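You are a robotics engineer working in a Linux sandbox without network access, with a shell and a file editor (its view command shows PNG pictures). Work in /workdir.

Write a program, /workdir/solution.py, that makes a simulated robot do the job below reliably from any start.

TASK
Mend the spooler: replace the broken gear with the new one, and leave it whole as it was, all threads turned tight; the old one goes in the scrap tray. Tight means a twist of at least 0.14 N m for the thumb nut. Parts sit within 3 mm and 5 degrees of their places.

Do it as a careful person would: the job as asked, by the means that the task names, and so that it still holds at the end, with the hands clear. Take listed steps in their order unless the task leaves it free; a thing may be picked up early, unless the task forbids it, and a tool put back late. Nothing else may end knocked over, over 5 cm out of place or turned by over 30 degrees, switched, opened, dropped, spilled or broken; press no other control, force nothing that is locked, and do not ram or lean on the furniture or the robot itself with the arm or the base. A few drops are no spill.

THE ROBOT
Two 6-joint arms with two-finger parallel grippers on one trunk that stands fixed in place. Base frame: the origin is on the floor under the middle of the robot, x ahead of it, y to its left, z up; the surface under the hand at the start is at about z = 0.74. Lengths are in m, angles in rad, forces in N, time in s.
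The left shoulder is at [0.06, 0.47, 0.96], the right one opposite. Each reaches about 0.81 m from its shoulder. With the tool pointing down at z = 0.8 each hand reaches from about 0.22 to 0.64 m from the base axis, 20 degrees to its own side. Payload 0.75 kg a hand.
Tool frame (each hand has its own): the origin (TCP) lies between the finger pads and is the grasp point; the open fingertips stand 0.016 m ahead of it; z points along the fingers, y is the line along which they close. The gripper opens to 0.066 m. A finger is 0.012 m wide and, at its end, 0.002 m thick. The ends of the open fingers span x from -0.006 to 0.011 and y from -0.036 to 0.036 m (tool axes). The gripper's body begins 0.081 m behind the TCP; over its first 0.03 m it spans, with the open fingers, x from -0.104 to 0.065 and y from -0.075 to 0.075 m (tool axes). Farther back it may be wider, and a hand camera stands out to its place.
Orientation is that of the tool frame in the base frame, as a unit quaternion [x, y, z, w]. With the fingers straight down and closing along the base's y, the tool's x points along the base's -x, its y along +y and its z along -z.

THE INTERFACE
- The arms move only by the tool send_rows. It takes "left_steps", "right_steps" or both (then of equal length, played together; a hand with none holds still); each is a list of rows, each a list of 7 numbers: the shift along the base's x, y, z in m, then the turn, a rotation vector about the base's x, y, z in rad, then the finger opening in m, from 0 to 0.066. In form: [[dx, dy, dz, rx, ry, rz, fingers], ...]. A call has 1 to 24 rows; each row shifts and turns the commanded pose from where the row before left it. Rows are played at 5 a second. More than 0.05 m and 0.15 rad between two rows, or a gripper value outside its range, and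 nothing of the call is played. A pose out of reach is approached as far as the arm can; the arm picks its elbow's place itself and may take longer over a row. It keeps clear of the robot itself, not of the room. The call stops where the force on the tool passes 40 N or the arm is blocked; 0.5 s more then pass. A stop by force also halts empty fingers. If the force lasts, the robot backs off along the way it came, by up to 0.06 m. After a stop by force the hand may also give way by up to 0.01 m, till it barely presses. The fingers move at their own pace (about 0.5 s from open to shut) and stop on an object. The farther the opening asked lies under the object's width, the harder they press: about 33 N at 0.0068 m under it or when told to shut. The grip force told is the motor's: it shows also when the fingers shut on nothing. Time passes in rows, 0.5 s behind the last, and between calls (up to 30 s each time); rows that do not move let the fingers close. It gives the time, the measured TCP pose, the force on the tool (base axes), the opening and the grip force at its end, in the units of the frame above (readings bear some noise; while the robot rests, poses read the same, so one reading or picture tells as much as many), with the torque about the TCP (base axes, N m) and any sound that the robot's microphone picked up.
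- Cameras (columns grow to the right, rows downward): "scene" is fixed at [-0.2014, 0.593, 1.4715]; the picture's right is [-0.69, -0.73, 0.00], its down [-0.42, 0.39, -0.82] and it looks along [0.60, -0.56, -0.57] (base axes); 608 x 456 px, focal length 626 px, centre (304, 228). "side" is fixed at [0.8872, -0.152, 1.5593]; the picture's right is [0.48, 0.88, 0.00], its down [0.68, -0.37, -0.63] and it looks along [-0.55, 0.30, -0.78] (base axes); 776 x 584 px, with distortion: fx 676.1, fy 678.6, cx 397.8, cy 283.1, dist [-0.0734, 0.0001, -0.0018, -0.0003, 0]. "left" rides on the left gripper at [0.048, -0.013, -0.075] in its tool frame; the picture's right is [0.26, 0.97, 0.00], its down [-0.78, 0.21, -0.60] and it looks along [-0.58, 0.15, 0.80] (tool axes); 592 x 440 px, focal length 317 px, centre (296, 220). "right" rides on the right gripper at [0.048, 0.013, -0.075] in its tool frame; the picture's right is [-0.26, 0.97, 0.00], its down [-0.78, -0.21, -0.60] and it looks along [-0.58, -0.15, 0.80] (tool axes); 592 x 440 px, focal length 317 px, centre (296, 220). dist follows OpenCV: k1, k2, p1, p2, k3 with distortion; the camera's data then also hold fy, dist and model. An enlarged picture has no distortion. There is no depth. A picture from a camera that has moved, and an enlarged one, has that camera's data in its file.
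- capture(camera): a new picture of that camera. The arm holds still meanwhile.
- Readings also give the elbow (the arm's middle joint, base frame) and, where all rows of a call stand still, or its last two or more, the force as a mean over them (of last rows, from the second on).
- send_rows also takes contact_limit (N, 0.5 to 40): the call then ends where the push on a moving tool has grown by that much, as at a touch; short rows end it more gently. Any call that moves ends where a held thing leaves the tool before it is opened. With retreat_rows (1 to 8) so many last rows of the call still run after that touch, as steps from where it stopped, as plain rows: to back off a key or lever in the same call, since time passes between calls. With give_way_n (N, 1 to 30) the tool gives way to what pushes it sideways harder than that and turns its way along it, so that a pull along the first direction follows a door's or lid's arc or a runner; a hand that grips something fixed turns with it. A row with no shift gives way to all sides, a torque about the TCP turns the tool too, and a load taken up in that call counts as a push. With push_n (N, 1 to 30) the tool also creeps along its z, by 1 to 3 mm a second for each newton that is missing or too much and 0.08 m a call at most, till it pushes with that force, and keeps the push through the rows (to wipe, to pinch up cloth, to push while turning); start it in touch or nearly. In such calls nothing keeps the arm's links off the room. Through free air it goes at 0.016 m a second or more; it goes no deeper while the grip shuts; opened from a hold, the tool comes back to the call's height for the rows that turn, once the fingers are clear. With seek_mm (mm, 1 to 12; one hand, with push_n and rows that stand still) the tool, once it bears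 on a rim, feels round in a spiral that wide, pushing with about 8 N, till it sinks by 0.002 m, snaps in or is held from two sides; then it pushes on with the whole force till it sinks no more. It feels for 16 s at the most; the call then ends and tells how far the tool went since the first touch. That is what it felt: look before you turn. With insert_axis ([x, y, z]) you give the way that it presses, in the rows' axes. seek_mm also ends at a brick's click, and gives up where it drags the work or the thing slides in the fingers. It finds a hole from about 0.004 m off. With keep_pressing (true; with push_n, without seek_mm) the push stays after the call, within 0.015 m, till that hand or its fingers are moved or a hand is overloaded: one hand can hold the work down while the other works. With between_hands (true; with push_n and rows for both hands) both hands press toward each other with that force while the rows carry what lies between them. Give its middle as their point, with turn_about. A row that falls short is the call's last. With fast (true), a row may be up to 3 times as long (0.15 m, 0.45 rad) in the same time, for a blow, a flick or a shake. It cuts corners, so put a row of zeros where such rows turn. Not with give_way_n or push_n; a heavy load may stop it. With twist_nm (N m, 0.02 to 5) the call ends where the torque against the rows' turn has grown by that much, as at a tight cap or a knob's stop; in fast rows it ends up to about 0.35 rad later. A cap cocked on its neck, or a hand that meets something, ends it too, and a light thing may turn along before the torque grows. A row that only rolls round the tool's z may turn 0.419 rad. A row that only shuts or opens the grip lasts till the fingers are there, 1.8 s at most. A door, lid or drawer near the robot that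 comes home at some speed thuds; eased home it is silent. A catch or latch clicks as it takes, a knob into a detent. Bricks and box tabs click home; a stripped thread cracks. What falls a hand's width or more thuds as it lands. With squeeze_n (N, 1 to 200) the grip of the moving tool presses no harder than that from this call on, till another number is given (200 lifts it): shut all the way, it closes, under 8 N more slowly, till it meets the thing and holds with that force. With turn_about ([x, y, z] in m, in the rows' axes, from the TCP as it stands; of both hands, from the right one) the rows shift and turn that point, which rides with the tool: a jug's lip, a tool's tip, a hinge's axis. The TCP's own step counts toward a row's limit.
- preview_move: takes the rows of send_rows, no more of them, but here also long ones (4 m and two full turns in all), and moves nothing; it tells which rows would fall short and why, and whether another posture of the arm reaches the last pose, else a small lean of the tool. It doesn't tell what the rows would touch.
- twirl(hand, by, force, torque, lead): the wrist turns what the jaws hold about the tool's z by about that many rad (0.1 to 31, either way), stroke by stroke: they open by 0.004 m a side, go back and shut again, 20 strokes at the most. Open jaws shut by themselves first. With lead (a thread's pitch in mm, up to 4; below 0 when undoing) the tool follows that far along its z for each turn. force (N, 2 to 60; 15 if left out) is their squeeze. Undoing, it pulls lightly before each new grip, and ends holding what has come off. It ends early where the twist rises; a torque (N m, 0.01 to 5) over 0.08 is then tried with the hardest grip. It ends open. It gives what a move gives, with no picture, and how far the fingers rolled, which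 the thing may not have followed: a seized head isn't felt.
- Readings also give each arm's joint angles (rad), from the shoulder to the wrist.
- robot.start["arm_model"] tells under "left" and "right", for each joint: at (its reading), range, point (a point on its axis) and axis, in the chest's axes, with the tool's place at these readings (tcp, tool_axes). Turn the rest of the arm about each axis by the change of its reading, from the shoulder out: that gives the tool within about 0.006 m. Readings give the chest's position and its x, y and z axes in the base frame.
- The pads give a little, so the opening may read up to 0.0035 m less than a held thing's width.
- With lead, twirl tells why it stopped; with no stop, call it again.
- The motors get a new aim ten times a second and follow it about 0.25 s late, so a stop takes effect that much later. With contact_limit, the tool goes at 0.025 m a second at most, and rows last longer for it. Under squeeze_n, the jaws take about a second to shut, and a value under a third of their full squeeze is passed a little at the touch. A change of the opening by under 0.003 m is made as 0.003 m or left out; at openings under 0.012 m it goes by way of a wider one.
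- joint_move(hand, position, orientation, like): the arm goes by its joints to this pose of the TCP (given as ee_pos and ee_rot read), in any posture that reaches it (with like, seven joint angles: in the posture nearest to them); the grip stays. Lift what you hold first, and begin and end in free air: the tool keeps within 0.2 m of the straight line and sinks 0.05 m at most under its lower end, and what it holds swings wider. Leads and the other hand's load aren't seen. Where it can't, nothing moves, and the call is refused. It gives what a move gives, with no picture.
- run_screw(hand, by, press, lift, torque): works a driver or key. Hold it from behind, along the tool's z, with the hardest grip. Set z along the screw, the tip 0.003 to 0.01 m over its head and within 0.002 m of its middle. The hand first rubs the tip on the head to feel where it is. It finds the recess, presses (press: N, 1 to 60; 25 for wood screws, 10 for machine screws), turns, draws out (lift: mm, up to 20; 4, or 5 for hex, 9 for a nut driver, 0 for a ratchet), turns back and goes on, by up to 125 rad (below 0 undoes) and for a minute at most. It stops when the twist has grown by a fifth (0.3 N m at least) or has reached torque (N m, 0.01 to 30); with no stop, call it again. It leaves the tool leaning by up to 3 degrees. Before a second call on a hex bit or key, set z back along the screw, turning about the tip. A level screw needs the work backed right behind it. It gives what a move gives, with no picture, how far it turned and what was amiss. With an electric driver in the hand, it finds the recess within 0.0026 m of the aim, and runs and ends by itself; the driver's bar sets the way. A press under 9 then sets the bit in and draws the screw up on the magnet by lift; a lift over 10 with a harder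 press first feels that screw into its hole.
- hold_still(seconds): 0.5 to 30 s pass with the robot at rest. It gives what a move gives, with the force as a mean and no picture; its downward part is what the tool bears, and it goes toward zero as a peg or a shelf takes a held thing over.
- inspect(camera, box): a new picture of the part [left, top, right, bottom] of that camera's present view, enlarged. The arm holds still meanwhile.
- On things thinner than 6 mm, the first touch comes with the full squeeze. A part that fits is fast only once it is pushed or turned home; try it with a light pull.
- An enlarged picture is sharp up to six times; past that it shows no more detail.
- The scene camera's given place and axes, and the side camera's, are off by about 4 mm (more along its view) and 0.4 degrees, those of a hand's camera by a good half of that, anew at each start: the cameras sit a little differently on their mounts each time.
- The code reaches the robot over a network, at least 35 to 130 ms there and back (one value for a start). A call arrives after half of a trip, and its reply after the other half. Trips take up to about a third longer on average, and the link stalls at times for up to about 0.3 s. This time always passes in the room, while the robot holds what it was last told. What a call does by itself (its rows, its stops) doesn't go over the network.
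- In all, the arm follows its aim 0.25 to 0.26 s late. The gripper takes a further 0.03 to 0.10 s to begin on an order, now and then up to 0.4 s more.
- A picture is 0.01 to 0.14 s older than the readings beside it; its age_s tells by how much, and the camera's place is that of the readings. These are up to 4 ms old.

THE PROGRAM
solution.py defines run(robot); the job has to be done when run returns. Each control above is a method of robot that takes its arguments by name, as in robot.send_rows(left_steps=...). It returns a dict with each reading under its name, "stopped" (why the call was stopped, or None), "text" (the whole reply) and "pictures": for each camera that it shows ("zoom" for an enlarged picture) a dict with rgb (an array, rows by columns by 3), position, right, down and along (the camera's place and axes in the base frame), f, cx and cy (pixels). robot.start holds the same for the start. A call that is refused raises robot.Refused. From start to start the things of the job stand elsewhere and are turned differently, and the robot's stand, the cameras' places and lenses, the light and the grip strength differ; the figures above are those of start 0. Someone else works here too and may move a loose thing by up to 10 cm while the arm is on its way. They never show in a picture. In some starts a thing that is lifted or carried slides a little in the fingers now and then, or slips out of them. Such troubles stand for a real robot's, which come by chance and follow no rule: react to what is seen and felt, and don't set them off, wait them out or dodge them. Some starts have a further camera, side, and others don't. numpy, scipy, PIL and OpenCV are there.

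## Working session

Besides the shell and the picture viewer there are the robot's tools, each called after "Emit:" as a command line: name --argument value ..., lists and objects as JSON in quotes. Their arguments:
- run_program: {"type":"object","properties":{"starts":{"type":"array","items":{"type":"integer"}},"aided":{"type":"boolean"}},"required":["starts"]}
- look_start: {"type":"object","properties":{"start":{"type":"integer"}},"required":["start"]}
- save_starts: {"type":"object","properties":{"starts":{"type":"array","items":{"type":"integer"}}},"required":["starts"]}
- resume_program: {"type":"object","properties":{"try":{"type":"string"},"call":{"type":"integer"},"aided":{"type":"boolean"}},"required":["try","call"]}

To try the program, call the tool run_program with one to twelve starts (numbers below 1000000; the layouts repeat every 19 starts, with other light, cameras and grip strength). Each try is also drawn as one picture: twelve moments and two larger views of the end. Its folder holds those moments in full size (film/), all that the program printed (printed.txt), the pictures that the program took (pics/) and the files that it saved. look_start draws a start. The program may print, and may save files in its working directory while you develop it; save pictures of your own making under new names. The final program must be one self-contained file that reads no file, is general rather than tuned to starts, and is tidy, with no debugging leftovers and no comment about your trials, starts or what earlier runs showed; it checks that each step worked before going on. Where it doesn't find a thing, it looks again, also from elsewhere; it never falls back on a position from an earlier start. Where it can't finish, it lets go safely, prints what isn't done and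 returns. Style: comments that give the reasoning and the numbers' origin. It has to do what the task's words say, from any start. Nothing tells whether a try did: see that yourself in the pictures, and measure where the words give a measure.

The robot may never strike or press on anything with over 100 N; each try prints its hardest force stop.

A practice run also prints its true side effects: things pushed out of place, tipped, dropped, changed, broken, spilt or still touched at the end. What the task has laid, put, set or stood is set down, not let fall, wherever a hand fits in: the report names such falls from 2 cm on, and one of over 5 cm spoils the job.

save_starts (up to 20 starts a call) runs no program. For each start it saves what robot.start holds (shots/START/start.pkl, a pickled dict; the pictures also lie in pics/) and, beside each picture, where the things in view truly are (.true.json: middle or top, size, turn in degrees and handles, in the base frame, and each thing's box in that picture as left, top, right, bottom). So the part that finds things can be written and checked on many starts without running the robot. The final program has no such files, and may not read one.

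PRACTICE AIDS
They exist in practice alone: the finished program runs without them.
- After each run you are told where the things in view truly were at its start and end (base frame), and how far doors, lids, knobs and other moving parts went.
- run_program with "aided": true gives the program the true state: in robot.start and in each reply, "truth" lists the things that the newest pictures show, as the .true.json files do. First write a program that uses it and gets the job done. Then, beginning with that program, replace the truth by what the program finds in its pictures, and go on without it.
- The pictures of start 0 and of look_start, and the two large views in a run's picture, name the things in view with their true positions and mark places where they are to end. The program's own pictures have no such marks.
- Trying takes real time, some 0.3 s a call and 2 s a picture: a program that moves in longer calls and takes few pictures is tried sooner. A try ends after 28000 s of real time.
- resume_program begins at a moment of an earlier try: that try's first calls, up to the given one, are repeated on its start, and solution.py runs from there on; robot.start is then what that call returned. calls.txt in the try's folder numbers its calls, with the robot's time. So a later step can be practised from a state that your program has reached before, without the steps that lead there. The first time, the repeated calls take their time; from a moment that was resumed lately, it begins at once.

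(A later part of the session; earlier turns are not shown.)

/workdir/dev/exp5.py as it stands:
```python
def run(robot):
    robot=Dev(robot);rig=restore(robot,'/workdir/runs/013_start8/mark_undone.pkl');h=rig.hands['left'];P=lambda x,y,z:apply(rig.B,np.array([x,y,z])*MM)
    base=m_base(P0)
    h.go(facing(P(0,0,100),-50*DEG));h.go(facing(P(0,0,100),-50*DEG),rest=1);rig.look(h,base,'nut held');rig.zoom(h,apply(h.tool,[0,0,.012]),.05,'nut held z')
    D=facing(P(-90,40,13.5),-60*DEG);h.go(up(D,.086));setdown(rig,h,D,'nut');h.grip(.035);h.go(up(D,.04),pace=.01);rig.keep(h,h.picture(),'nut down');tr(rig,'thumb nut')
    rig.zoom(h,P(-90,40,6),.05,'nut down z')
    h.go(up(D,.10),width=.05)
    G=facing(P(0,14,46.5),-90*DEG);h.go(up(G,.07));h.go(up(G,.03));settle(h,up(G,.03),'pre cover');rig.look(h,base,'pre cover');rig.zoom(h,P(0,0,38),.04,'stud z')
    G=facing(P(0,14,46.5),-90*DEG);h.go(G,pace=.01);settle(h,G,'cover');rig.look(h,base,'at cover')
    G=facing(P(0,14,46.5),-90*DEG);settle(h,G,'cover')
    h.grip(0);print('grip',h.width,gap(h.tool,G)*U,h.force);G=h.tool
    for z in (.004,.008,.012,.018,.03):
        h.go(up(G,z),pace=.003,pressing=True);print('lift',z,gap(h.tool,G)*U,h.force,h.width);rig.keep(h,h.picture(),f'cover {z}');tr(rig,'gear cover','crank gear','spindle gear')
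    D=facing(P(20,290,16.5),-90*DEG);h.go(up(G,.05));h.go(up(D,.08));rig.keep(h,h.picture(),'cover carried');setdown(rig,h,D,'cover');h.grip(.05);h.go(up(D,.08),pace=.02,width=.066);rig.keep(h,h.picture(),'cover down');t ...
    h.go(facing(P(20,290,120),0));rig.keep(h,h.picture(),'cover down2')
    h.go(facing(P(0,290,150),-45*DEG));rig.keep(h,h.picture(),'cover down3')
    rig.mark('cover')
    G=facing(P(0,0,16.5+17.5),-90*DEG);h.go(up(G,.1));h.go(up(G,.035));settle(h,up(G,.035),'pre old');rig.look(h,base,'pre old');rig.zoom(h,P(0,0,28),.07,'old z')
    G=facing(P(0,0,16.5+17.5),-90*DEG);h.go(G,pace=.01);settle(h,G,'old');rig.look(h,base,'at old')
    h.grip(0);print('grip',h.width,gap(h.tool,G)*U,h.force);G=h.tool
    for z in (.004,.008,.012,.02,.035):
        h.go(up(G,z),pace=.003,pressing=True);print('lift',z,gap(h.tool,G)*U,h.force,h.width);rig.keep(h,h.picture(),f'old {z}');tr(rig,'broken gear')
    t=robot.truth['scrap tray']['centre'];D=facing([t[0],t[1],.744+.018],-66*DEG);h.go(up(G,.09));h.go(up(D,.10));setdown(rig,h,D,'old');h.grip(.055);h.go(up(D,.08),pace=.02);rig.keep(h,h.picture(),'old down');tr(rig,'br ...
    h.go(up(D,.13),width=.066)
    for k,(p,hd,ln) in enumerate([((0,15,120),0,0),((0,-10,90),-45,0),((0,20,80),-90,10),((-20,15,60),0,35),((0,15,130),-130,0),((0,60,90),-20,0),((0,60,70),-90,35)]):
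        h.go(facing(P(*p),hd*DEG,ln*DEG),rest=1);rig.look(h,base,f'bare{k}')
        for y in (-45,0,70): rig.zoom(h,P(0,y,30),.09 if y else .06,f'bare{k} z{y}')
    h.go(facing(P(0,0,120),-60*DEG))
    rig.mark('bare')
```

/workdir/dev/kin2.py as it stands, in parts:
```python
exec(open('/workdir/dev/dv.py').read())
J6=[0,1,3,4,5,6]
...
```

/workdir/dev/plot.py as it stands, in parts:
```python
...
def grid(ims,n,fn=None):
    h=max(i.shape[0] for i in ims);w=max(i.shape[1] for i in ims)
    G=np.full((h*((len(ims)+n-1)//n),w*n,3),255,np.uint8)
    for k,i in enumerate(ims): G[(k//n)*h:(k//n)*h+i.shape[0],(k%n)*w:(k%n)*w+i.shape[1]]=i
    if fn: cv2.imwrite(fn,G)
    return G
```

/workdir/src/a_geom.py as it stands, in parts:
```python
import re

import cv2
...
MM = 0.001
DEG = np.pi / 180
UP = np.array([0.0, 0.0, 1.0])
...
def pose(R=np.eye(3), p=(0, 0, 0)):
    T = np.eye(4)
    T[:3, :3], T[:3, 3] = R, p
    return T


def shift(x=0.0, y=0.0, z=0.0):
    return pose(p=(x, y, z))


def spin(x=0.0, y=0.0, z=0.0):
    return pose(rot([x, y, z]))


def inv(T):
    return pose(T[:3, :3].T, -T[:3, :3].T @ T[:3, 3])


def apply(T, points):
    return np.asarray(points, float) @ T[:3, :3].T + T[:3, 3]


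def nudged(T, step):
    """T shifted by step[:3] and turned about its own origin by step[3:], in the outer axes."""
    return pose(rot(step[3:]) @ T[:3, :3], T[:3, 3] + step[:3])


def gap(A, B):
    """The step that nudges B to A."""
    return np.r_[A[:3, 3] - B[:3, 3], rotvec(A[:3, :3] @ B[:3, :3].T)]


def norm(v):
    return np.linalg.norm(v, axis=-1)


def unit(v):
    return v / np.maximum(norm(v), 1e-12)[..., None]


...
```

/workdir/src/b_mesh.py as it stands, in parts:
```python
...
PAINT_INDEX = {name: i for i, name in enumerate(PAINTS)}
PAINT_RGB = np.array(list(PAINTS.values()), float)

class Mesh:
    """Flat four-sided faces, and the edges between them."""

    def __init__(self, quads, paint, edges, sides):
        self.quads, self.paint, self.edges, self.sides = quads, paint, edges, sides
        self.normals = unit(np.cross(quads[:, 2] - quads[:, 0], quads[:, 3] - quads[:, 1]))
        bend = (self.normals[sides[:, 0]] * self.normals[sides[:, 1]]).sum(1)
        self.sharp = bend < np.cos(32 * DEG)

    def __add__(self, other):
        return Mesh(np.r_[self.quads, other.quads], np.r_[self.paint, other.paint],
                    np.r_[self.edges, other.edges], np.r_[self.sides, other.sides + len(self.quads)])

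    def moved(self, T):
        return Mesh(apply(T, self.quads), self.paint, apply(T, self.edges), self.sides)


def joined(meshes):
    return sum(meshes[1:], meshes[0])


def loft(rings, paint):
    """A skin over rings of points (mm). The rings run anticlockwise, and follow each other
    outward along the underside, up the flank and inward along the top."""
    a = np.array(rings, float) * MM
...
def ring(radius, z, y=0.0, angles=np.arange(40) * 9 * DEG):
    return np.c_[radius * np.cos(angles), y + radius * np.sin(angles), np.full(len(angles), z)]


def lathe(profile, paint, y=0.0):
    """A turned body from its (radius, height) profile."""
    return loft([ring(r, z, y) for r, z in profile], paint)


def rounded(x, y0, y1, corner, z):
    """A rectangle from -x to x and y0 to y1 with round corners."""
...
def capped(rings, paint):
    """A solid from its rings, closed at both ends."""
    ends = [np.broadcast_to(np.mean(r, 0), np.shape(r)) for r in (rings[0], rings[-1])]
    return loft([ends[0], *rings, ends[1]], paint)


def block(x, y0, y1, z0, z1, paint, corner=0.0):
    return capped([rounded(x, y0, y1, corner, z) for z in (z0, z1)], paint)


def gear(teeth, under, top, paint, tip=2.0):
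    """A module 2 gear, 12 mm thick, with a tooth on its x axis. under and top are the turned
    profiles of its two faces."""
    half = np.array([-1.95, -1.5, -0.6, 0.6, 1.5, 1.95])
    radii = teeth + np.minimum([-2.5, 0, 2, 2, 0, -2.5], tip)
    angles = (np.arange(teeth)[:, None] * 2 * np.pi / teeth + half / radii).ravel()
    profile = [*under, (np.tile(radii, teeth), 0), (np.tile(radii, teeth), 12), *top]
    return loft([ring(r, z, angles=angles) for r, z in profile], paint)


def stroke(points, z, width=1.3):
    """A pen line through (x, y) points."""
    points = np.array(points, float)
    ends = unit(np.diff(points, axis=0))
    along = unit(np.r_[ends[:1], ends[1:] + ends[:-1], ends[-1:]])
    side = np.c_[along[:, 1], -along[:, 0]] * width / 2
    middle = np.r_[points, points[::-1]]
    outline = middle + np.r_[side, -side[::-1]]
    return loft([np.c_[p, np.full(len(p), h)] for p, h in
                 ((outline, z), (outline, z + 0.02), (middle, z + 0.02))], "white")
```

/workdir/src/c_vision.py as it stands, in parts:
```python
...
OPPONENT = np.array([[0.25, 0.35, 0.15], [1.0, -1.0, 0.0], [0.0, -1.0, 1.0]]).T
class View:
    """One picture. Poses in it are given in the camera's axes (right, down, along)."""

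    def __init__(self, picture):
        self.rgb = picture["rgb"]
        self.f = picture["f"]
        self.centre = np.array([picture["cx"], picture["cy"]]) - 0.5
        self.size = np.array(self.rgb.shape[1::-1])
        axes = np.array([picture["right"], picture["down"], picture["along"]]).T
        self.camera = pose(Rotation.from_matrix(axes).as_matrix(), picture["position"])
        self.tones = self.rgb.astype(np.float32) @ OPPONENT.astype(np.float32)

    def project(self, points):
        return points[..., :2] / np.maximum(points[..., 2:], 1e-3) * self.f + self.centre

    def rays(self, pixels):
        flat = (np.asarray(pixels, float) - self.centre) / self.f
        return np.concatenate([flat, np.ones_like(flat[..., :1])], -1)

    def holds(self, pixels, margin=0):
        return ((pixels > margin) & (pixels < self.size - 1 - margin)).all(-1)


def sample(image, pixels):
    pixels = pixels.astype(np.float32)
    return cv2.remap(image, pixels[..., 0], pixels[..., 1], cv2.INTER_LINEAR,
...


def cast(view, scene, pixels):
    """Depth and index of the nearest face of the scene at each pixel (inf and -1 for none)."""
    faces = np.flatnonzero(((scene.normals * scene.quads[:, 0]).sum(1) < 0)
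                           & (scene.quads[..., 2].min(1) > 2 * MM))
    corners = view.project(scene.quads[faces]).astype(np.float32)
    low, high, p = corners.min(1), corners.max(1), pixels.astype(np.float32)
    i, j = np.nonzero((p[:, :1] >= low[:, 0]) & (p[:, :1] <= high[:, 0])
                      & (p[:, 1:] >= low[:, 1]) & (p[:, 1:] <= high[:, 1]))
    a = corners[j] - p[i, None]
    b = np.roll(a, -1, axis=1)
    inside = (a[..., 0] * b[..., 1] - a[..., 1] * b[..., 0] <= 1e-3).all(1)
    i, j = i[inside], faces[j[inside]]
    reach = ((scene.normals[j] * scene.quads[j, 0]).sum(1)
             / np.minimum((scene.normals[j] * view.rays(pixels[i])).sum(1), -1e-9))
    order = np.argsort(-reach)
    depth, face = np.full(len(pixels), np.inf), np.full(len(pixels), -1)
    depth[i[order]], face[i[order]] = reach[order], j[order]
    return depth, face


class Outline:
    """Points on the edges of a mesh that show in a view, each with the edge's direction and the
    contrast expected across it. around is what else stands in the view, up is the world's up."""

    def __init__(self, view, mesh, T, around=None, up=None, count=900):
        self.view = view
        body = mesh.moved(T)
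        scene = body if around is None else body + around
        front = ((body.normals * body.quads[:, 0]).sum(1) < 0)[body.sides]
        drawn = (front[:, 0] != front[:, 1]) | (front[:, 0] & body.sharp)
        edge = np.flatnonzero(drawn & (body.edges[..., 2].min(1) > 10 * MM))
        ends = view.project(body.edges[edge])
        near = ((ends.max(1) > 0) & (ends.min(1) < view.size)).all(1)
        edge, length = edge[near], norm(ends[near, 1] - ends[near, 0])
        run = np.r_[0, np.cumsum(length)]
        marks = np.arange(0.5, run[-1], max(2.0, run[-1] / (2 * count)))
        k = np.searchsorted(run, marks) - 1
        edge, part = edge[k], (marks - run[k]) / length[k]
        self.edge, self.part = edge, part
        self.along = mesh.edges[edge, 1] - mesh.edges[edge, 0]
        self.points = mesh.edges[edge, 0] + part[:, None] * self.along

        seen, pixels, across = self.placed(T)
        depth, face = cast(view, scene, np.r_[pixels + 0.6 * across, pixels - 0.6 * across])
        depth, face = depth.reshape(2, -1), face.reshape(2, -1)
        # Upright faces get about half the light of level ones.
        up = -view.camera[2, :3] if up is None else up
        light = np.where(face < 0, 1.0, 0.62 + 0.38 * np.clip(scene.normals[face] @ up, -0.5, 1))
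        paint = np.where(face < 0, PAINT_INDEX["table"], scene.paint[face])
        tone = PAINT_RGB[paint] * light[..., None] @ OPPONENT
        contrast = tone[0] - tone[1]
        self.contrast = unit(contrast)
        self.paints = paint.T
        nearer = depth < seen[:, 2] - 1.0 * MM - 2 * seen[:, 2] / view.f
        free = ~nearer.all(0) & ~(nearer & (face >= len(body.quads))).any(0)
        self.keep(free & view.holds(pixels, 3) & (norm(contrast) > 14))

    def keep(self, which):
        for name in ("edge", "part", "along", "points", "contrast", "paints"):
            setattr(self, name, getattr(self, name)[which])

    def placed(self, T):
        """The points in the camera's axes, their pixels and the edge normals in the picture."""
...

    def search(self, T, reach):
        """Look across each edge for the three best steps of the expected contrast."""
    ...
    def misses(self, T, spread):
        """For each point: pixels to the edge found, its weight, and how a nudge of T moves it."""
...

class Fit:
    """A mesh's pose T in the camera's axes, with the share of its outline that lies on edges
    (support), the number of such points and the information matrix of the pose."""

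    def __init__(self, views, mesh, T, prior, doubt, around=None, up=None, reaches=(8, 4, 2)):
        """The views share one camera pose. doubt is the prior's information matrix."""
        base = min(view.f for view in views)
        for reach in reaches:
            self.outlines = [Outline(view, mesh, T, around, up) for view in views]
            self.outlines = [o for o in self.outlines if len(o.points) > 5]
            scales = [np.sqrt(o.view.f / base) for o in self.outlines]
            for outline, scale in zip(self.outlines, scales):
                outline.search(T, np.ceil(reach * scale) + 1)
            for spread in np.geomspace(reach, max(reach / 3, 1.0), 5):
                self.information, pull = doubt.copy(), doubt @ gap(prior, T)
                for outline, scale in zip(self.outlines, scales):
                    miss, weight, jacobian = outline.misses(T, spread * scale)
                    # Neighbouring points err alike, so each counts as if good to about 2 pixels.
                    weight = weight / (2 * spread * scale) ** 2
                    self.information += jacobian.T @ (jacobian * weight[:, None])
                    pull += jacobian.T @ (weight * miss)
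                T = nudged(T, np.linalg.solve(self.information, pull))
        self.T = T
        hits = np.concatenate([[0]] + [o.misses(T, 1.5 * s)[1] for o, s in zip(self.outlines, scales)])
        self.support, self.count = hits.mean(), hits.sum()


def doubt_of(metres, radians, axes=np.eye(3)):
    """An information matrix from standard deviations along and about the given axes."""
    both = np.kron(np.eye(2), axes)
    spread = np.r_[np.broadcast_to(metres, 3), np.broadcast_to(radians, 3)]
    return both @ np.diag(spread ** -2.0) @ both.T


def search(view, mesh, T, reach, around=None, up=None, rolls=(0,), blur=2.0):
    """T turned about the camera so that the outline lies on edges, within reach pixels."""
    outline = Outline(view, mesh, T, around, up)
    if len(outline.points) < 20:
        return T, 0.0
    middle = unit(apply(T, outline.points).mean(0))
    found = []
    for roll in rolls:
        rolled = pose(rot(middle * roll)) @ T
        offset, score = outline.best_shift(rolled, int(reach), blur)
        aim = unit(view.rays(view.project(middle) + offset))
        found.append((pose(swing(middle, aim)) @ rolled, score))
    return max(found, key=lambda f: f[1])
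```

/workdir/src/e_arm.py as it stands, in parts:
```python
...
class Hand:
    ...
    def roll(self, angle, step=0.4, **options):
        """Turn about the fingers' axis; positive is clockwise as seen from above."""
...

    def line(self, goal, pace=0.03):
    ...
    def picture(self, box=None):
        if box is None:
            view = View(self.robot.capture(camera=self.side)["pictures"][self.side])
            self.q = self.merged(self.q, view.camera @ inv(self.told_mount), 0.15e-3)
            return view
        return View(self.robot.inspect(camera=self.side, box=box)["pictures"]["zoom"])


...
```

View /tmp/v.png

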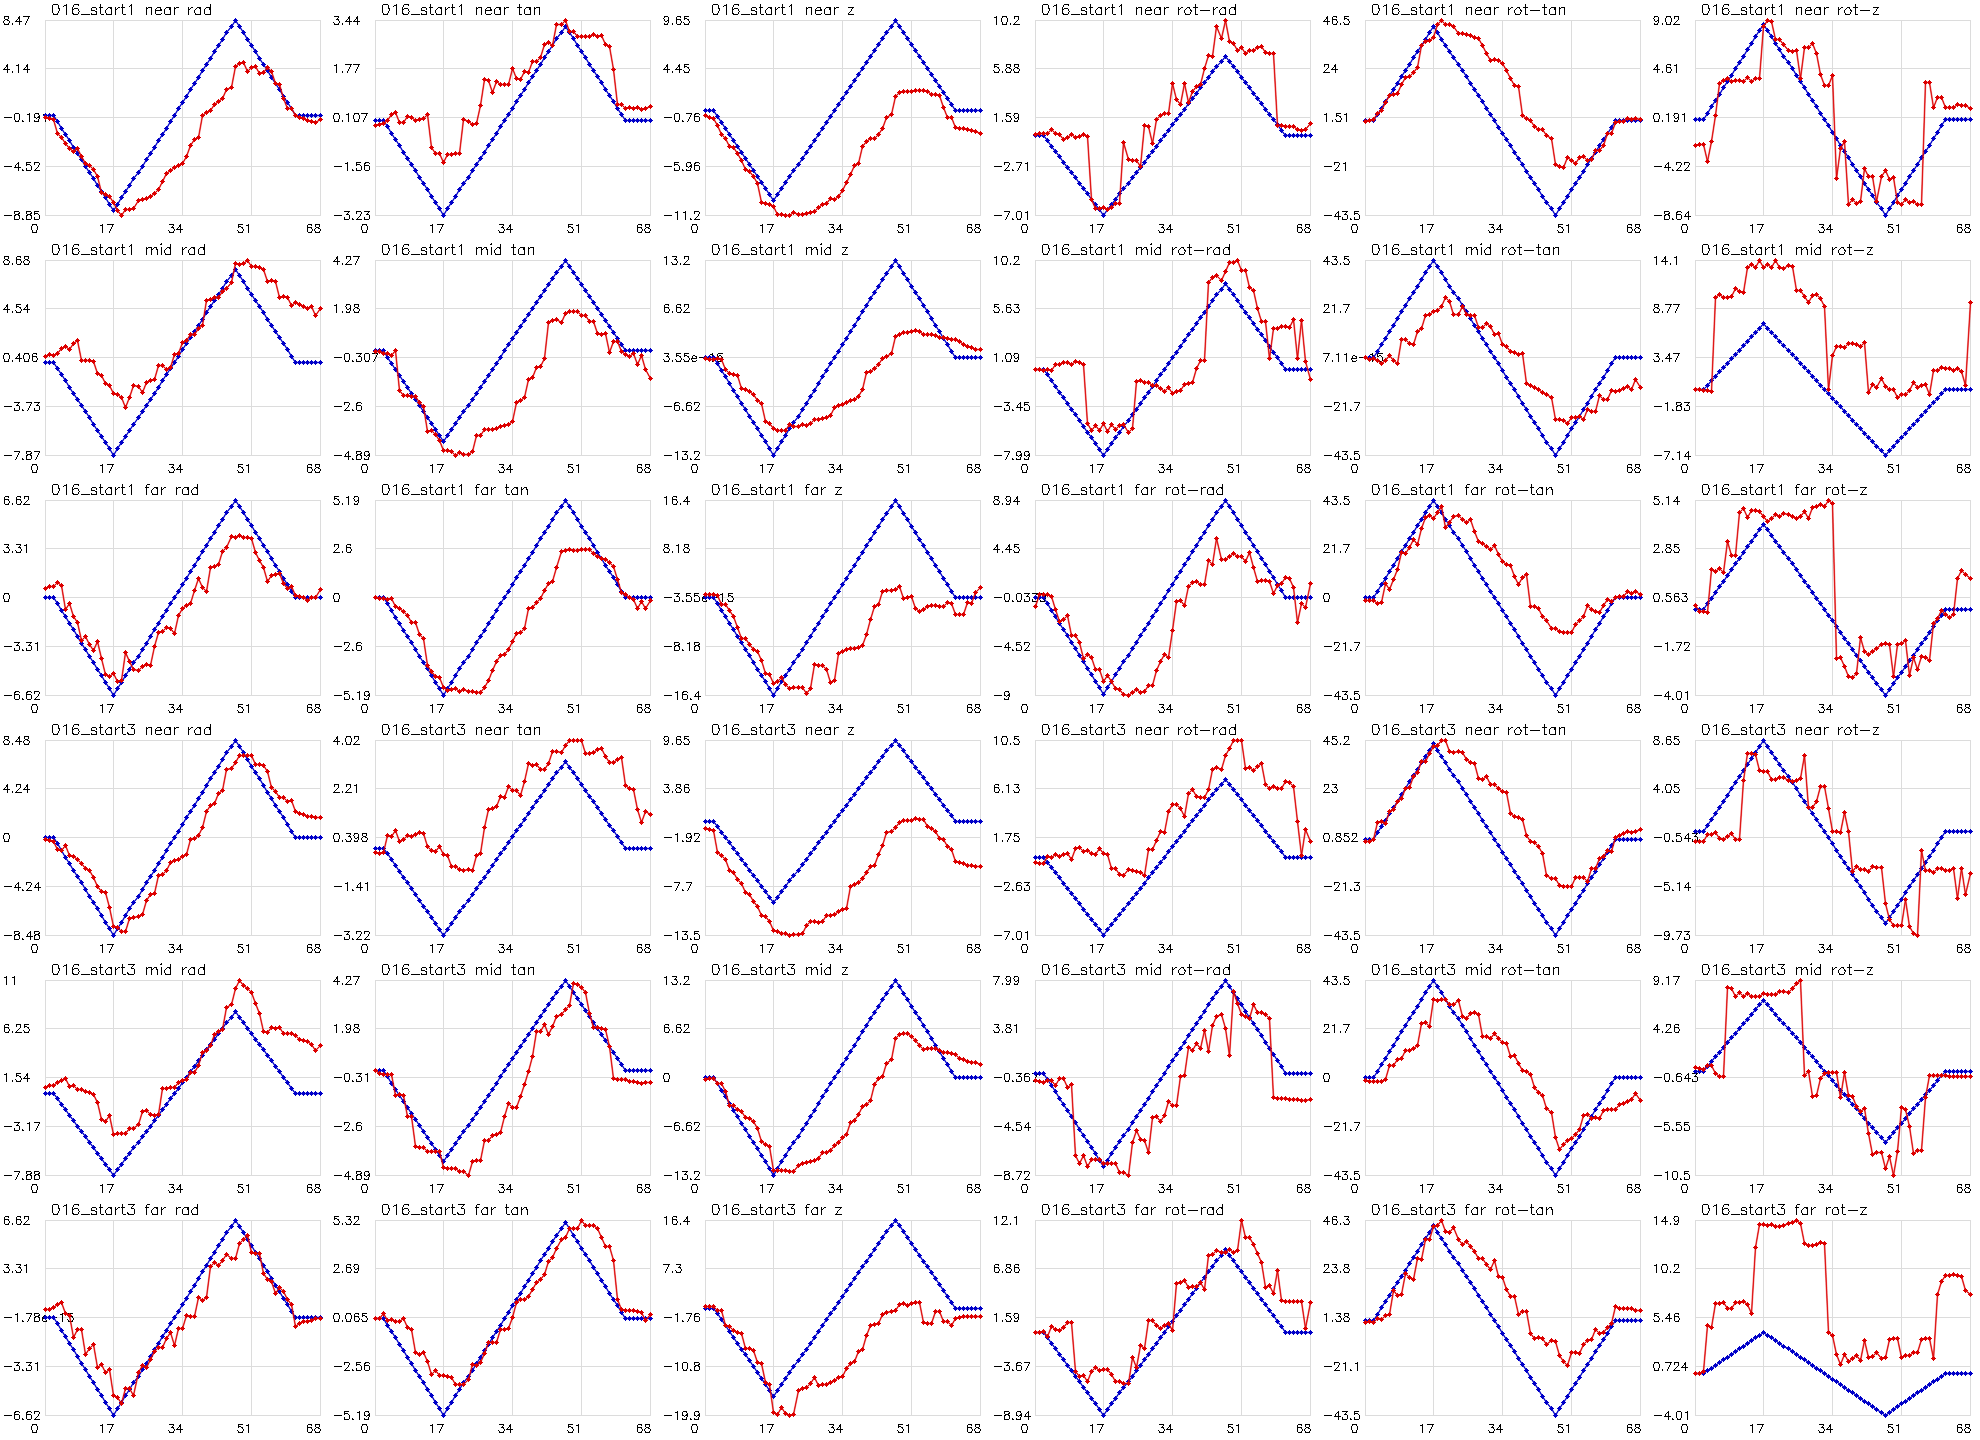

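```bash
cd /workdir; mkdir -p old; cp -r src old/src1; python3 - <<'E'
s=open('src/c_vision.py').read()
a=s.index('class Fit:');b=s.index('def doubt_of')
new='''class Guess:
    """A mesh at a pose in the camera's axes, where it is expected with the information matrix
    doubt. A guess that rides is expected to move along with the first guess of its fit.
    The fit leaves here the pose, the share of the outline that lies on edges (support), the
    number of such points (count) and the pose's covariance."""

    def __init__(self, mesh, T, doubt, rides=False, start=None):
        self.mesh, self.prior, self.doubt, self.rides = mesh, T, doubt, rides
        self.T = T if start is None else start
        self.outlines, self.traced = [], None

    def trace(self, views, around, up):
        self.traced = self.T
        outlines = [Outline(view, self.mesh, self.T, around, up) for view in views]
        self.outlines = [outline for outline in outlines if len(outline.points) > 5]

    def stale(self):
        return self.traced is None or abs(gap(self.T, self.traced) / np.repeat([MM, DEG], 3)).max() > 1


def lever(arm):
    """How a nudge about one point shows at another, arm away from it."""
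    matrix = np.eye(6)
    matrix[:3, 3:] = np.cross(arm, np.eye(3))
    return matrix


def fit(views, guesses, around, up, reaches=(6, 3, 2)):
    """Move the guesses till their outlines lie on the edges of the views, which share one camera
    pose. reaches tells for each round how many pixels away an edge is sought."""
    first, size = guesses[0], 6 * len(guesses)
    for reach in reaches:
        solids = [(guess, guess.mesh.moved(guess.T)) for guess in guesses if guess.mesh.opaque]
        for guess in guesses:
            if guess.stale():
                guess.trace(views, around + [m for g, m in solids if g is not guess], up)
            for outline in guess.outlines:
                outline.search(guess.T, np.ceil(reach * outline.view.blur) + 1)
        for spread in np.geomspace(reach, max(reach / 3, 1.0), 5):
            information, pull = np.zeros((size, size)), np.zeros(size)
            for k, guess in enumerate(guesses):
                own, J, prior = slice(6 * k, 6 * k + 6), np.eye(6, size, 6 * k), guess.prior
                if guess.rides:
                    prior = first.T @ inv(first.prior) @ prior
                    J[:, :6] = -lever(prior[:3, 3] - first.T[:3, 3])
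                information += J.T @ guess.doubt @ J
                pull += J.T @ guess.doubt @ gap(prior, guess.T)
                for outline in guess.outlines:
                    miss, weight, J = outline.misses(guess.T, spread * outline.view.blur)
                    # Neighbouring points err alike, so each counts as if good to about 2 pixels.
                    weight = weight / (2 * spread * outline.view.blur) ** 2
                    information[own, own] += J.T @ (J * weight[:, None])
                    pull[own] += J.T @ (weight * miss)
            covariance = np.linalg.inv(information)
            for guess, step in zip(guesses, (covariance @ pull).reshape(-1, 6)):
                guess.T = nudged(guess.T, step)
    for k, guess in enumerate(guesses):
        hits = np.concatenate([[0]] + [o.misses(guess.T, 1.5 * o.view.blur)[1] for o in guess.outlines])
        guess.support, guess.count, guess.shown = hits.mean(), hits.sum(), len(hits) - 1
        guess.covariance = covariance[6 * k:6 * k + 6, 6 * k:6 * k + 6]


'''
s=s[:a]+new+s[b:]
s=s.replace('''    def __init__(self, picture):
        self.rgb = picture["rgb"]
''','''    def __init__(self, picture, enlarged=1.0):
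        self.rgb = picture["rgb"]
        self.blur = np.sqrt(enlarged)    # an edge's doubt in pixels, against a plain picture's
''')
a=s.index('def cast(');b=s.index('class Outline')
s=s[:a]+'''def cast(view, meshes, pixels):
    """Depth, paint, normal and mesh number of the nearest face at each pixel."""
    count, p = len(pixels), pixels.astype(np.float32)
    depth, owner = np.full(count, np.inf), np.full(count, -1)
    paint, normal = np.full(count, PAINT_INDEX["table"]), np.zeros((count, 3))
    for number, mesh in enumerate(meshes if count else []):
        faces = np.flatnonzero(mesh.fronts & (mesh.quads[..., 2].min(1) > 2 * MM))
        corners = view.project(mesh.quads[faces]).astype(np.float32)
        low, high = corners.min(1), corners.max(1)
        near = ((high >= p.min(0)) & (low <= p.max(0))).all(1)
        if not near.any():
            continue
        faces, corners, low, high = faces[near], corners[near], low[near], high[near]
        some = np.flatnonzero(((p >= low.min(0)) & (p <= high.max(0))).all(1))
        x, y = p[some, :1], p[some, 1:]
        i, j = np.nonzero((x >= low[:, 0]) & (x <= high[:, 0]) & (y >= low[:, 1]) & (y <= high[:, 1]))
        i = some[i]
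        a = corners[j] - p[i, None]
        b = np.roll(a, -1, axis=1)
        inside = (a[..., 0] * b[..., 1] - a[..., 1] * b[..., 0] <= 1e-3).all(1)
        i, j = i[inside], faces[j[inside]]
        reach = ((mesh.normals[j] * mesh.quads[j, 0]).sum(1)
                 / np.minimum((mesh.normals[j] * view.rays(pixels[i])).sum(1), -1e-9))
        order = np.argsort(-reach)
        order = order[reach[order] < depth[i[order]]]
        i, j = i[order], j[order]
        depth[i], paint[i], normal[i], owner[i] = reach[order], mesh.paint[j], mesh.normals[j], number
    return depth, paint, normal, owner


'''+s[b:]
a=s.index('class Outline');b=s.index('    def keep(')
s=s[:a]+'''class Outline:
    """Points on the edges of a mesh that show in a view, each with the edge's direction and the
    contrast expected across it. around lists the other meshes in view; up is the world's up."""

    def __init__(self, view, mesh, T, around, up):
        self.view = view
        body = mesh.moved(T)
        front = body.fronts[body.sides]
        drawn = (front[:, 0] != front[:, 1]) | (front[:, 0] & body.sharp)
        edge = np.flatnonzero(drawn & (body.edges[..., 2].min(1) > 10 * MM))
        ends = view.project(body.edges[edge])
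        near = ((ends.max(1) > 0) & (ends.min(1) < view.size)).all(1)
        edge, length = edge[near], norm(ends[near, 1] - ends[near, 0])
        run = np.r_[0, np.cumsum(length)]
        marks = np.arange(0.5, run[-1], max(2.0 * view.blur, run[-1] / 1200))
        k = np.searchsorted(run, marks) - 1
        self.edge, self.part = edge[k], (marks - run[k]) / length[k]
        self.along = mesh.edges[self.edge, 1] - mesh.edges[self.edge, 0]
        self.points = mesh.edges[self.edge, 0] + self.part[:, None] * self.along
        self.contrast = np.zeros_like(self.points)
        self.keep(view.holds(self.placed(T)[1], 3))

        seen, pixels, across = self.placed(T)
        both = np.r_[pixels + 0.6 * across, pixels - 0.6 * across]
        depth, paint, normal, owner = cast(view, [body, *around], both)
        # Upright faces get about half the light of level ones.
        light = np.where(owner < 0, 1.0, 0.62 + 0.38 * np.clip(normal @ up, -0.5, 1))
        tone = (PAINT_RGB[paint] * light[:, None] @ OPPONENT).reshape(2, -1, 3)
        self.contrast = unit(tone[0] - tone[1])
        nearer = depth.reshape(2, -1) < seen[:, 2] - 1.0 * MM - 2 * seen[:, 2] / view.f
        free = ~nearer.all(0) & ~(nearer & (owner.reshape(2, -1) > 0)).any(0)
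        self.keep(free & (norm(tone[0] - tone[1]) > 14))

'''+s[b:]
s=s.replace('("edge", "part", "along", "points", "contrast", "paints")','("edge", "part", "along", "points", "contrast")')
s=s.replace("def search(view, mesh, T, reach, around=None, up=None, rolls=(0,), blur=2.0):","def search(view, mesh, T, reach, around, up, rolls=(0,), blur=2.0):")
open('src/c_vision.py','w').write(s)

s=open('src/b_mesh.py').read()
a=s.index('class Mesh');b=s.index('def joined')
s=s[:a]+'''class Mesh:
    """Flat four-sided faces, and the edges between them."""

    def __init__(self, quads, paint, edges, sides):
        self.quads, self.paint, self.edges, self.sides = quads, paint, edges, sides
        self.normals = unit(np.cross(quads[:, 2] - quads[:, 0], quads[:, 3] - quads[:, 1]))
        bend = (self.normals[sides[:, 0]] * self.normals[sides[:, 1]]).sum(1)
        self.sharp = bend < np.cos(32 * DEG)
        self.opaque = paint[0] != PAINT_INDEX["glass"]
        self.low, self.high = quads.min((0, 1)), quads.max((0, 1))

    def __add__(self, other):
        return Mesh(np.r_[self.quads, other.quads], np.r_[self.paint, other.paint],
                    np.r_[self.edges, other.edges], np.r_[self.sides, other.sides + len(self.quads)])

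    def moved(self, T):
        other = copy.copy(self)
        other.quads, other.edges = apply(T, self.quads), apply(T, self.edges)
        other.normals = self.normals @ T[:3, :3].T
        other.fronts = (other.normals * other.quads[:, 0]).sum(1) < 0    # facing the origin
        return other


'''+s[b:]
a=s.index('def gear(');b=s.index('def stroke')
s=s[:a]+'''def gear(teeth, under, top, paint, tip=2.05):
    """A module 2 gear, 12 mm thick, with a tooth on its x axis. under and top are the turned
    profiles of its two faces; tip is how far the teeth pass the pitch circle."""
    half = np.array([-2.1, -1.53, -0.66, 0.66, 1.53, 2.1])
    radii = teeth + np.minimum([-2.45, 0, 2.05, 2.05, 0, -2.45], np.reshape(tip, (-1, 1)))
    radii = np.broadcast_to(radii, (teeth, 6))
    angles = (np.arange(teeth)[:, None] * 2 * np.pi / teeth + half / radii).ravel()
    profile = [*under, (radii.ravel(), 0), (radii.ravel(), 12), *top]
    return loft([ring(r, z, angles=angles) for r, z in profile], paint)


'''+s[b:]
open('src/b_mesh.py','w').write(s)
s=open('src/a_geom.py').read()
s=s.replace("import re\n","import copy\nimport re\n")
s=s.replace("    return np.asarray(points, float) @ T[:3, :3].T + T[:3, 3]","    points = np.asarray(points, float)\n    return (points.reshape(-1, 3) @ T[:3, :3].T + T[:3, 3]).reshape(points.shape)")
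open('src/a_geom.py','w').write(s)
s=open('src/e_arm.py').read()
s=s.replace('''["pictures"]["zoom"])''','''["pictures"]["zoom"],
                    592 / (box[2] - box[0]))''')
open('src/e_arm.py','w').write(s)
E
cat > src/d_parts.py <<'E'


# ---------------------------------------------------------------- the spooler and the other things
# All sizes are in mm and were measured in close pictures. The bench frame has its origin on the
# table under the nut, z up and y toward the crank. A part's origin is the middle of its bore,
# in its underside.

CRANK_Y, SPINDLE_Y, PIN_YS = 58.0, -38.0, (-68.0, 104.0)
PITCH = 2 * np.pi / 22    # from tooth to tooth of the gear that is changed


def lettering():
    """The bold strokes of "HAND SPOOLER" on the plate: sharp edges that show in most views."""
    top, foot, arc = 3.2, -3.2, np.linspace(-90, 90, 7) * DEG

    def bowl(y, x0, x1, width):
        r = (x1 - x0) / 2
        return [(x0, y), *np.c_[x0 + r + r * np.sin(arc), y - width + 0.9 * r * (1 - np.cos(arc))], (x1, y)]

    lines = [[(foot, y), (top, y)] for y in (2.65, -1.4, -10.45, -14.7, -17.1, -32.2, -52.6, -58.25, -64.3)]
    lines += [[(x, y), (x, y - 4.3)] for x, y in ((0.15, 2.8), (-2.7, -52.5), (-2.7, -58.3), (0, -58.2), (2.7, -58.3))]
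    lines += [[(foot, -3.35), (top, -5.6)], [(foot, -8.3), (top, -6.1)], [(2.9, -10.9), (-2.9, -14.3)],
              [(-0.4, -66.6), (foot, -68.6)],
              bowl(-17.1, -2.7, 2.7, 4.45), bowl(-32.2, -0.5, 2.7, 3.95), bowl(-64.3, -0.3, 2.7, 4.2)]
    lines += [ring(2.7, 0, y, np.linspace(0, 2 * np.pi, 17))[:, :2] for y in (-40.65, -47.7)]
    return joined([stroke(np.add(line, (-38.1, 0.9)), 14.1, 1.2) for line in lines])


def plate():
    """What is screwed to the table: the plate, its tabs, the end posts, the washer and the axle."""
    meshes = [block(47.65, -87.75, 119.4, 0, 13.15, "teal", 13.6), lettering(),
              block(12, -110, -87.75, 0, 4.7, "teal"), block(12, 119.4, 142, 0, 4.7, "teal"),
              lathe([(9, 14), (9, 15.4), (0, 15.4)], "brass"),
              lathe([(5, 15.4), (5, 29), (3.8, 30.2), (3, 30.2), (3, 43.45), (1.65, 44.8), (0, 44.8)], "steel")]
    for y in PIN_YS:
        meshes += [lathe([(6, 14), (6, 29.5), (0, 29.5)], "teal", y),
                   lathe([(3, 29.5), (3, 37.8), (2, 38.8), (0, 38.8)], "steel", y)]
    return joined(meshes)


def wheel(teeth, hub):
    """The crank's or the spindle's gear with its shaft."""
    rim = teeth - 5.65
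    return (gear(teeth, [(0, 0)], [(rim, 12), (rim, 10.5), (0, 10.5)], "cream")
            + lathe([(hub, 10.5), (hub, 20.5), (hub - 1.5, 22), (6, 22), (6, 33), (5, 34), (0, 34)], "cream"))


def idler(paint, tip=2.05):
    face = [(16.35, 0), (16.35, 1.5), (9.2, 1.5), (9.2, 0), (5.3, 0)]
    return gear(22, face[::-1], [(r, 12 - z) for r, z in face] + [(5.3, 0)], paint, tip)


def cover():
    """A clear strip, built of five fields with a hole in each."""
    holes = [(PIN_YS[0], 3.4), (SPINDLE_Y, 8.4), (0, 3.4), (CRANK_Y, 10.4), (PIN_YS[1], 3.4)]
    cuts, fields = [-78, -55, -17, 29, 85, 114], []
    angles = (np.arange(24) * 15 - 45) * DEG
    for (y, r), a, b in zip(holes, cuts, cuts[1:]):
        corners = [(17, a, 0), (17, b, 0), (-17, b, 0), (-17, a, 0), (17, a, 0)]
        rim = np.concatenate([np.linspace(p, q, 6, endpoint=False) for p, q in zip(corners, corners[1:])])
        bore = ring(r, 0, y, angles)
        fields.append(loft([bore, rim, rim + 6 * UP, bore + 6 * UP, bore], "glass"))
    return joined(fields)


def nut():
    return lathe([(3.25, 0), (7, 0), (7, 3.7), (10.85, 3.7), (10.85, 12.55), (10.35, 13.05),
                  (3.25, 13.05), (3.25, 0)], "brass")


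def crank():
    return joined([lathe([(0, 0), (10.8, 0), (10.8, 21.6), (0, 21.6)], "red"),
                   block(6.6, 0, 48, 16, 21.58, "red"),
                   lathe([(0, 16), (9, 16), (9, 21.6), (0, 21.6)], "red", 48),
                   lathe([(0, 25), (9, 25), (9, 51), (6, 54), (0, 54)], "wood", 48)])


def cone():
    return lathe([(0, 0), (11, 0), (11, 13.8), (29.3, 13.8), (29.3, 15.7), (18.9, 15.7), (12.15, 95.6),
                  (0, 95.6)], "white")


def tray():
    """Its long side lies along y."""
    walls = [(50, 0), (50, 30), (46, 30), (46, 4)]
    return capped([rounded(x, -x - 10, x + 10, x - 40, z) for x, z in walls], "red")


def fingers(width):
    """The two fingers in the tool frame, as the hand's camera sees them."""
    tip = [(-1.9, 0, 16.3), (8, 0, 16.6), (8, 1.73, 16.6), (-1.9, 1.73, 16.3)]
    root = [(-19.9, 5, -34), (20.4, 5, -34), (18.1, 24.2, -34), (-19.9, 24.2, -34)]
    return paired([root, tip], width)


def knuckles(width):
    """A rough hull of what lies behind the fingers; it only marks what cannot be seen."""
    levels = ((-22, 21, 7, -60), (-20, 27, 6.5, -50), (-18, 26, 6, -43), (-16, 20, 5, -33))
    return paired([[(a, y, z), (b, y, z), (b, y + 22, z), (a, y + 22, z)] for a, b, y, z in levels], width)


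def paired(rings, width):
    rings = np.array(rings, float) + (0, width / 2 / MM, 0)
    return capped(list(rings), "black") + capped(list(rings[:, ::-1] * (1, -1, 1)), "black")
E
cat > dev/dv.py <<'E'
import sys,glob,pickle,time
sys.path.insert(0,'/workdir/dev')
for f in sorted(glob.glob('/workdir/src/*.py')):
    exec(compile(open(f).read(),f,'exec'))
from plot import panel,grid
np.set_printoptions(precision=2,suppress=True,linewidth=200)
U=np.array([1e3,1e3,1e3,57.3,57.3,57.3])
def drawfit(view,guesses,scale=1,gamma=0.8,text=''):
    im=np.uint8(255*(view.rgb[...,::-1]/255.)**gamma)
    if scale!=1: im=cv2.resize(im,None,fx=scale,fy=scale,interpolation=cv2.INTER_CUBIC)
    im=np.ascontiguousarray(im)
    for g in guesses:
        for o in g.outlines:
            if o.view is not view: continue
            _,px,_=o.placed(g.T)
            w=o.misses(g.T,1.5*view.blur)[1] if hasattr(o,'found') else np.ones(len(px))
            for p,v in zip(px,w):
                cv2.circle(im,tuple(np.int32(((p+.5)*scale-.5)*16)),13,(0,255,0) if v>0.4 else (255,0,255),-1,cv2.LINE_AA,4)
    cv2.putText(im,text,(5,im.shape[0]-8),0,.55,(0,255,255),2)
    return im
def ld(pat): return pickle.load(open(sorted(glob.glob('/workdir/'+pat))[-1],'rb'))
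E
cat > /tmp/t.py <<'E'
from dv import *
a=ld('runs/011_start8/shots.pkl');b=ld('runs/014_start8/shots.pkl')
M=dict(plate=plate(),w36=wheel(36,10),w16=wheel(16,8),cover=cover(),nut=nut(),crank=crank(),cone=cone(),old=idler('grey',-.5))
X=dict(w36=shift(0,.058,.016),w16=shift(0,-.038,.016),cover=shift(z=.03),nut=shift(z=.036),crank=shift(0,.058,.038),cone=shift(0,-.038,.038),old=shift(z=.016)@spin(z=8.2*DEG))
ims=[]
for tag,names in (('third','cover nut crank cone'),('at cone','cover nut crank cone'),('at crank','cover nut crank'),('open1','cover nut'),('pre cover','cover'),('pre old','old')):
    S=[s for s in a+b if s['tag'].startswith(tag)][:3:2];s=S[0]
    V=[View(z['pic'],z['pic']['f']/s['pic']['f']) for z in S]
    T=inv(s['told'])@s['B'];R=T[:3,:3]
    G=[Guess(M['plate'],T,doubt_of(.002,1*DEG))]+[Guess(M[n],T@X[n],doubt_of(.3*MM if n[0]!='w' else .15*MM,np.array([.3,.3,2])*DEG,R),True) for n in ['w36','w16']+names.split()]
    t=time.time()
    fit(V,G,[(fingers(s['width'])+knuckles(s['width'])).moved(inv(s['mount']))],T[:3,2])
    print(tag,'%.2f s'%(time.time()-t),gap(G[0].T,T)*U,G[0].support,np.sqrt(np.diag(G[0].covariance))*U)
    for n,g in zip(['w36','w16']+names.split(),G[1:]): print('   ',n,gap(inv(G[0].T)@g.T,X[n])*U,'%.2f %d'%(g.support,g.count))
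    ims+=[drawfit(v,G,text=tag) for v in V]
grid(ims,4,'/tmp/v.png')
E
dev/py /tmp/t.py
```

```text
third 0.07 s [-0.01 -0.26  0.34  0.24 -0.01 -0.07] 0.624781689814158 [0.1  0.18 0.33 0.25 0.17 0.15]
    w36 [ 0.04 -0.04  0.04  0.   -0.   -0.04] 0.66 160
    w16 [ 0.   -0.    0.    0.    0.    0.01] 0.02 0
    cover [ 0.02 -0.   -0.01 -0.03  0.    0.  ] 0.68 102
    nut [-0.01  0.17 -0.08 -0.04  0.   -0.01] 0.51 54
    crank [-0.01 -0.1   0.02  0.03 -0.01 -0.14] 0.92 57
    cone [ 0.02  0.09 -0.03 -0.03 -0.05 -0.06] 0.48 171
at cone 0.06 s [ 0.06 -0.4   0.42  0.36  0.22 -0.06] 0.632786839835124 [0.1  0.12 0.28 0.24 0.18 0.1 ]
    w36 [ 0.09 -0.01  0.05  0.02 -0.05  0.15] 0.63 183
    w16 [ 0. -0.  0.  0.  0.  0.] 0.00 0
    cover [-0.11 -0.01  0.01 -0.02 -0.03  0.02] 0.45 76
    nut [ 0.06  0.08 -0.01 -0.03  0.02 -0.05] 0.55 69
    crank [-0.  0.  0.  0.  0.  0.] 0.00 0
    cone [-0.01  0.02 -0.03 -0.   -0.14 -0.01] 0.52 266
at crank 0.09 s [-0.05 -0.2   0.57 -0.04 -0.04 -0.02] 0.5109063838365691 [0.07 0.1  0.14 0.12 0.13 0.09]
    w36 [ 0.01  0.03  0.1  -0.   -0.05 -0.06] 0.65 263
    w16 [-0.04 -0.    0.    0.01 -0.09 -0.7 ] 0.24 71
    cover [-0.06 -0.03 -0.24 -0.06  0.05 -0.06] 0.60 239
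    nut [ 0.   -0.08  0.07  0.01 -0.01 -0.04] 0.37 56
    crank [-0.06  0.02  0.21  0.11  0.08  0.03] 0.72 397
open1 0.12 s [ 0.02 -0.33  0.72  0.06  0.13  0.06] 0.55854705792755 [0.07 0.07 0.16 0.15 0.13 0.07]
    w36 [-0.    0.02  0.04  0.   -0.15  0.78] 0.52 556
    w16 [-0.07 -0.02 -0.01 -0.04 -0.07 -0.51] 0.35 341
    cover [ 0.09  0.16 -0.25 -0.09  0.03 -0.01] 0.28 260
    nut [ 0.05  0.07 -0.   -0.04 -0.02 -0.06] 0.54 253
pre cover 0.06 s [-0.01 -0.44  0.65  0.18  0.04  0.03] 0.4851055440223622 [0.07 0.1  0.18 0.17 0.16 0.12]
    w36 [-0.03 -0.01  0.14 -0.15 -0.15  0.54] 0.48 417
    w16 [-0.05  0.01 -0.01 -0.04 -0.07 -0.04] 0.31 146
    cover [ 0.25  0.1  -0.2   0.    0.05  0.01] 0.45 213
pre old 0.06 s [-0.01 -0.26  0.66  0.07 -0.05 -0.11] 0.6537843099478097 [0.05 0.07 0.17 0.16 0.15 0.11]
    w36 [-0.05 -0.05  0.1  -0.1  -0.14  0.57] 0.62 323
    w16 [ 0.08  0.03  0.03 -0.05 -0.05 -0.13] 0.66 314
    old [ 0.02 -0.04  0.06 -0.01  0.    0.69] 0.16 84
```

View /tmp/v.png

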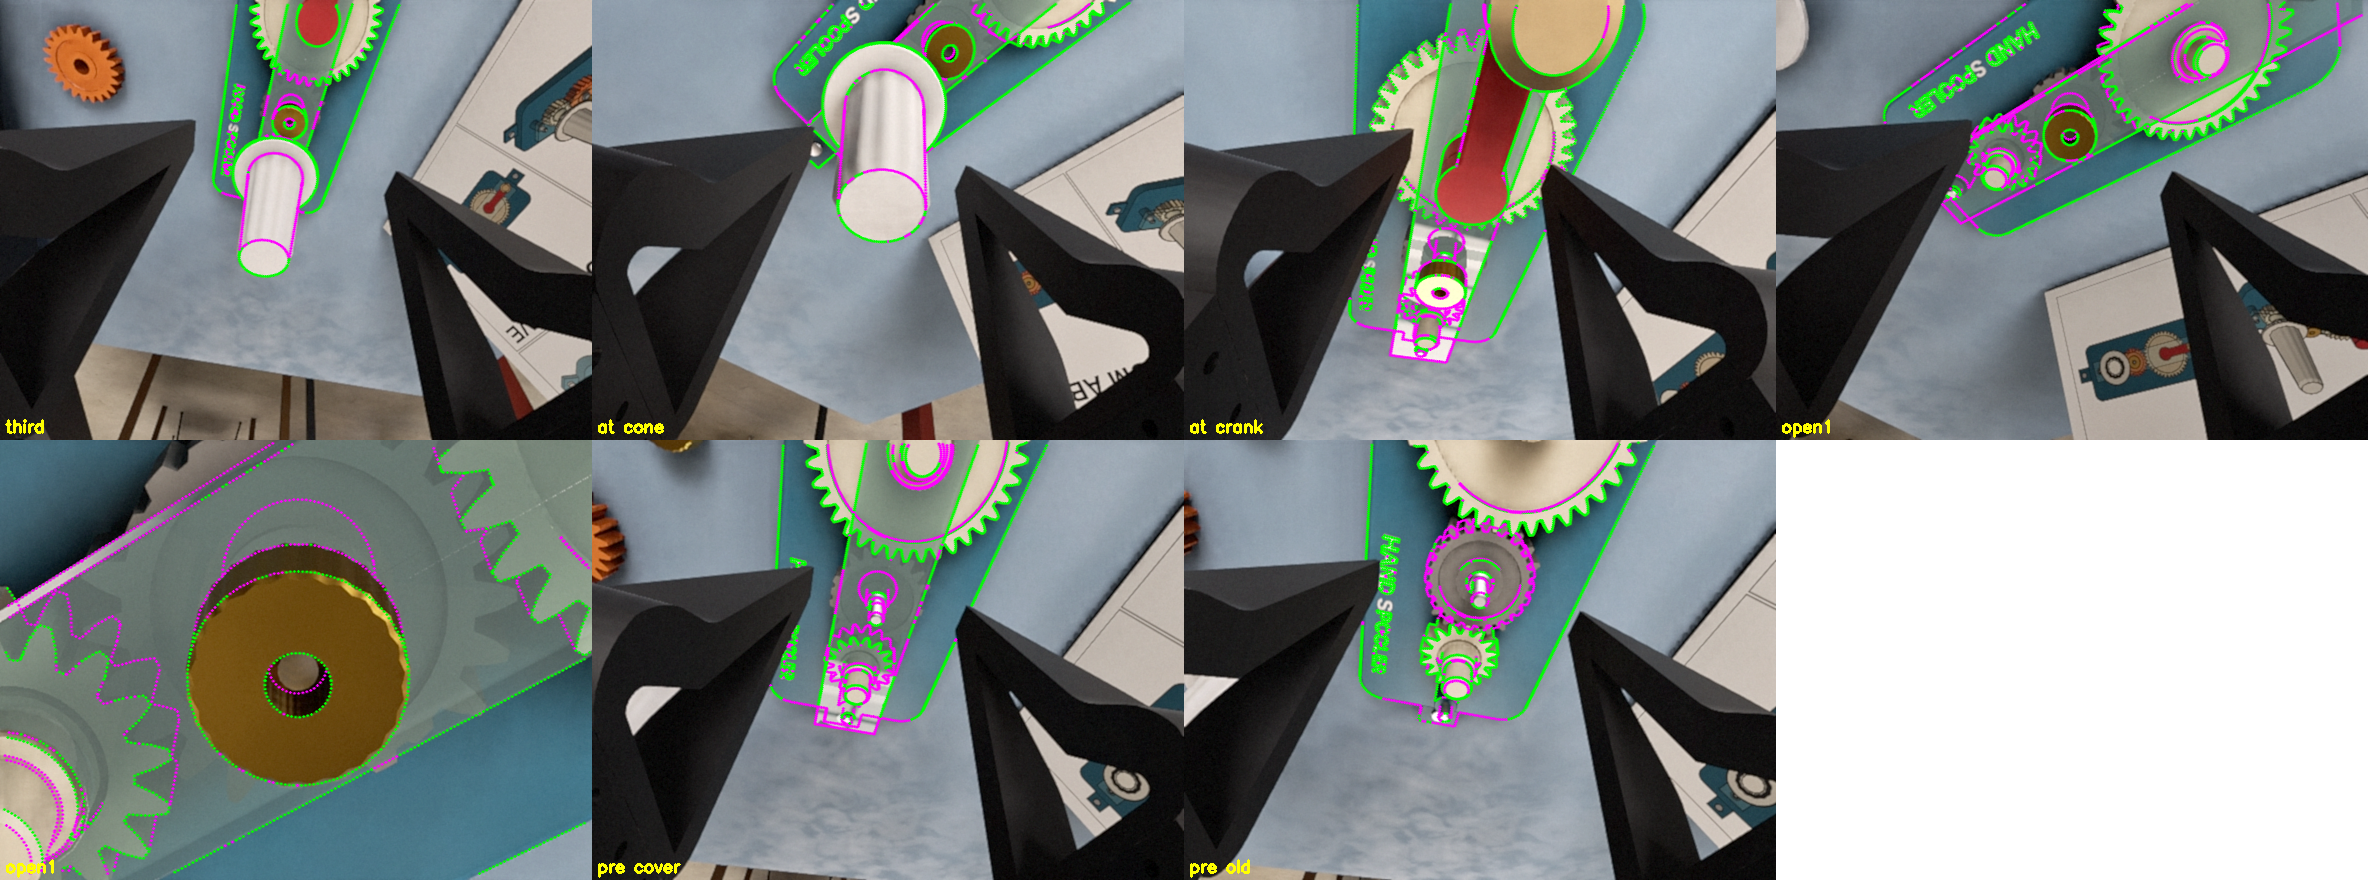

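```bash
cd /workdir; cat > /tmp/t.py <<'E'
from dv import *
b=ld('runs/014_start8/shots.pkl')
S=[s for s in b if s['tag'] in('pre old','old z')];s=S[0]
V=View(S[1]['pic']);T=inv(s['told'])@s['B']
M=dict(plate=plate(),w36=wheel(36,10),w16=wheel(16,8));X=dict(w36=shift(0,.058,.016),w16=shift(0,-.038,.016))
G=[Guess(M['plate'],T,doubt_of(.002,1*DEG))]+[Guess(M[n],T@X[n],doubt_of(.15*MM,np.array([.3,.3,2])*DEG,T[:3,:3]),True) for n in X]
fit([View(s['pic'])],G,[(fingers(s['width'])+knuckles(s['width'])).moved(inv(s['mount']))],T[:3,2]);T=G[0].T
a=np.arange(0,360,.25)*DEG;r=np.arange(26,3,-.1)
P=np.stack([r[:,None]*np.cos(a),r[:,None]*np.sin(a),28+0*r[:,None]*a],-1)*MM
im=np.ascontiguousarray(sample(V.rgb,V.project(apply(T,P)))[...,::-1])
for k in range(22): cv2.putText(im,str(k),(int((k*360/22)*4)-5,12),0,.5,(0,255,255),1);cv2.line(im,(int(k*360/22*4),14),(int(k*360/22*4),22),(0,255,255))
for rr in (24,22,20,16,9,5): cv2.putText(im,'-%d'%rr,(0,int((26-rr)*10)+4),0,.4,(0,255,0))
cv2.imwrite('/tmp/v.png',im)
E
dev/py /tmp/t.py
```

```text
(no output)
```

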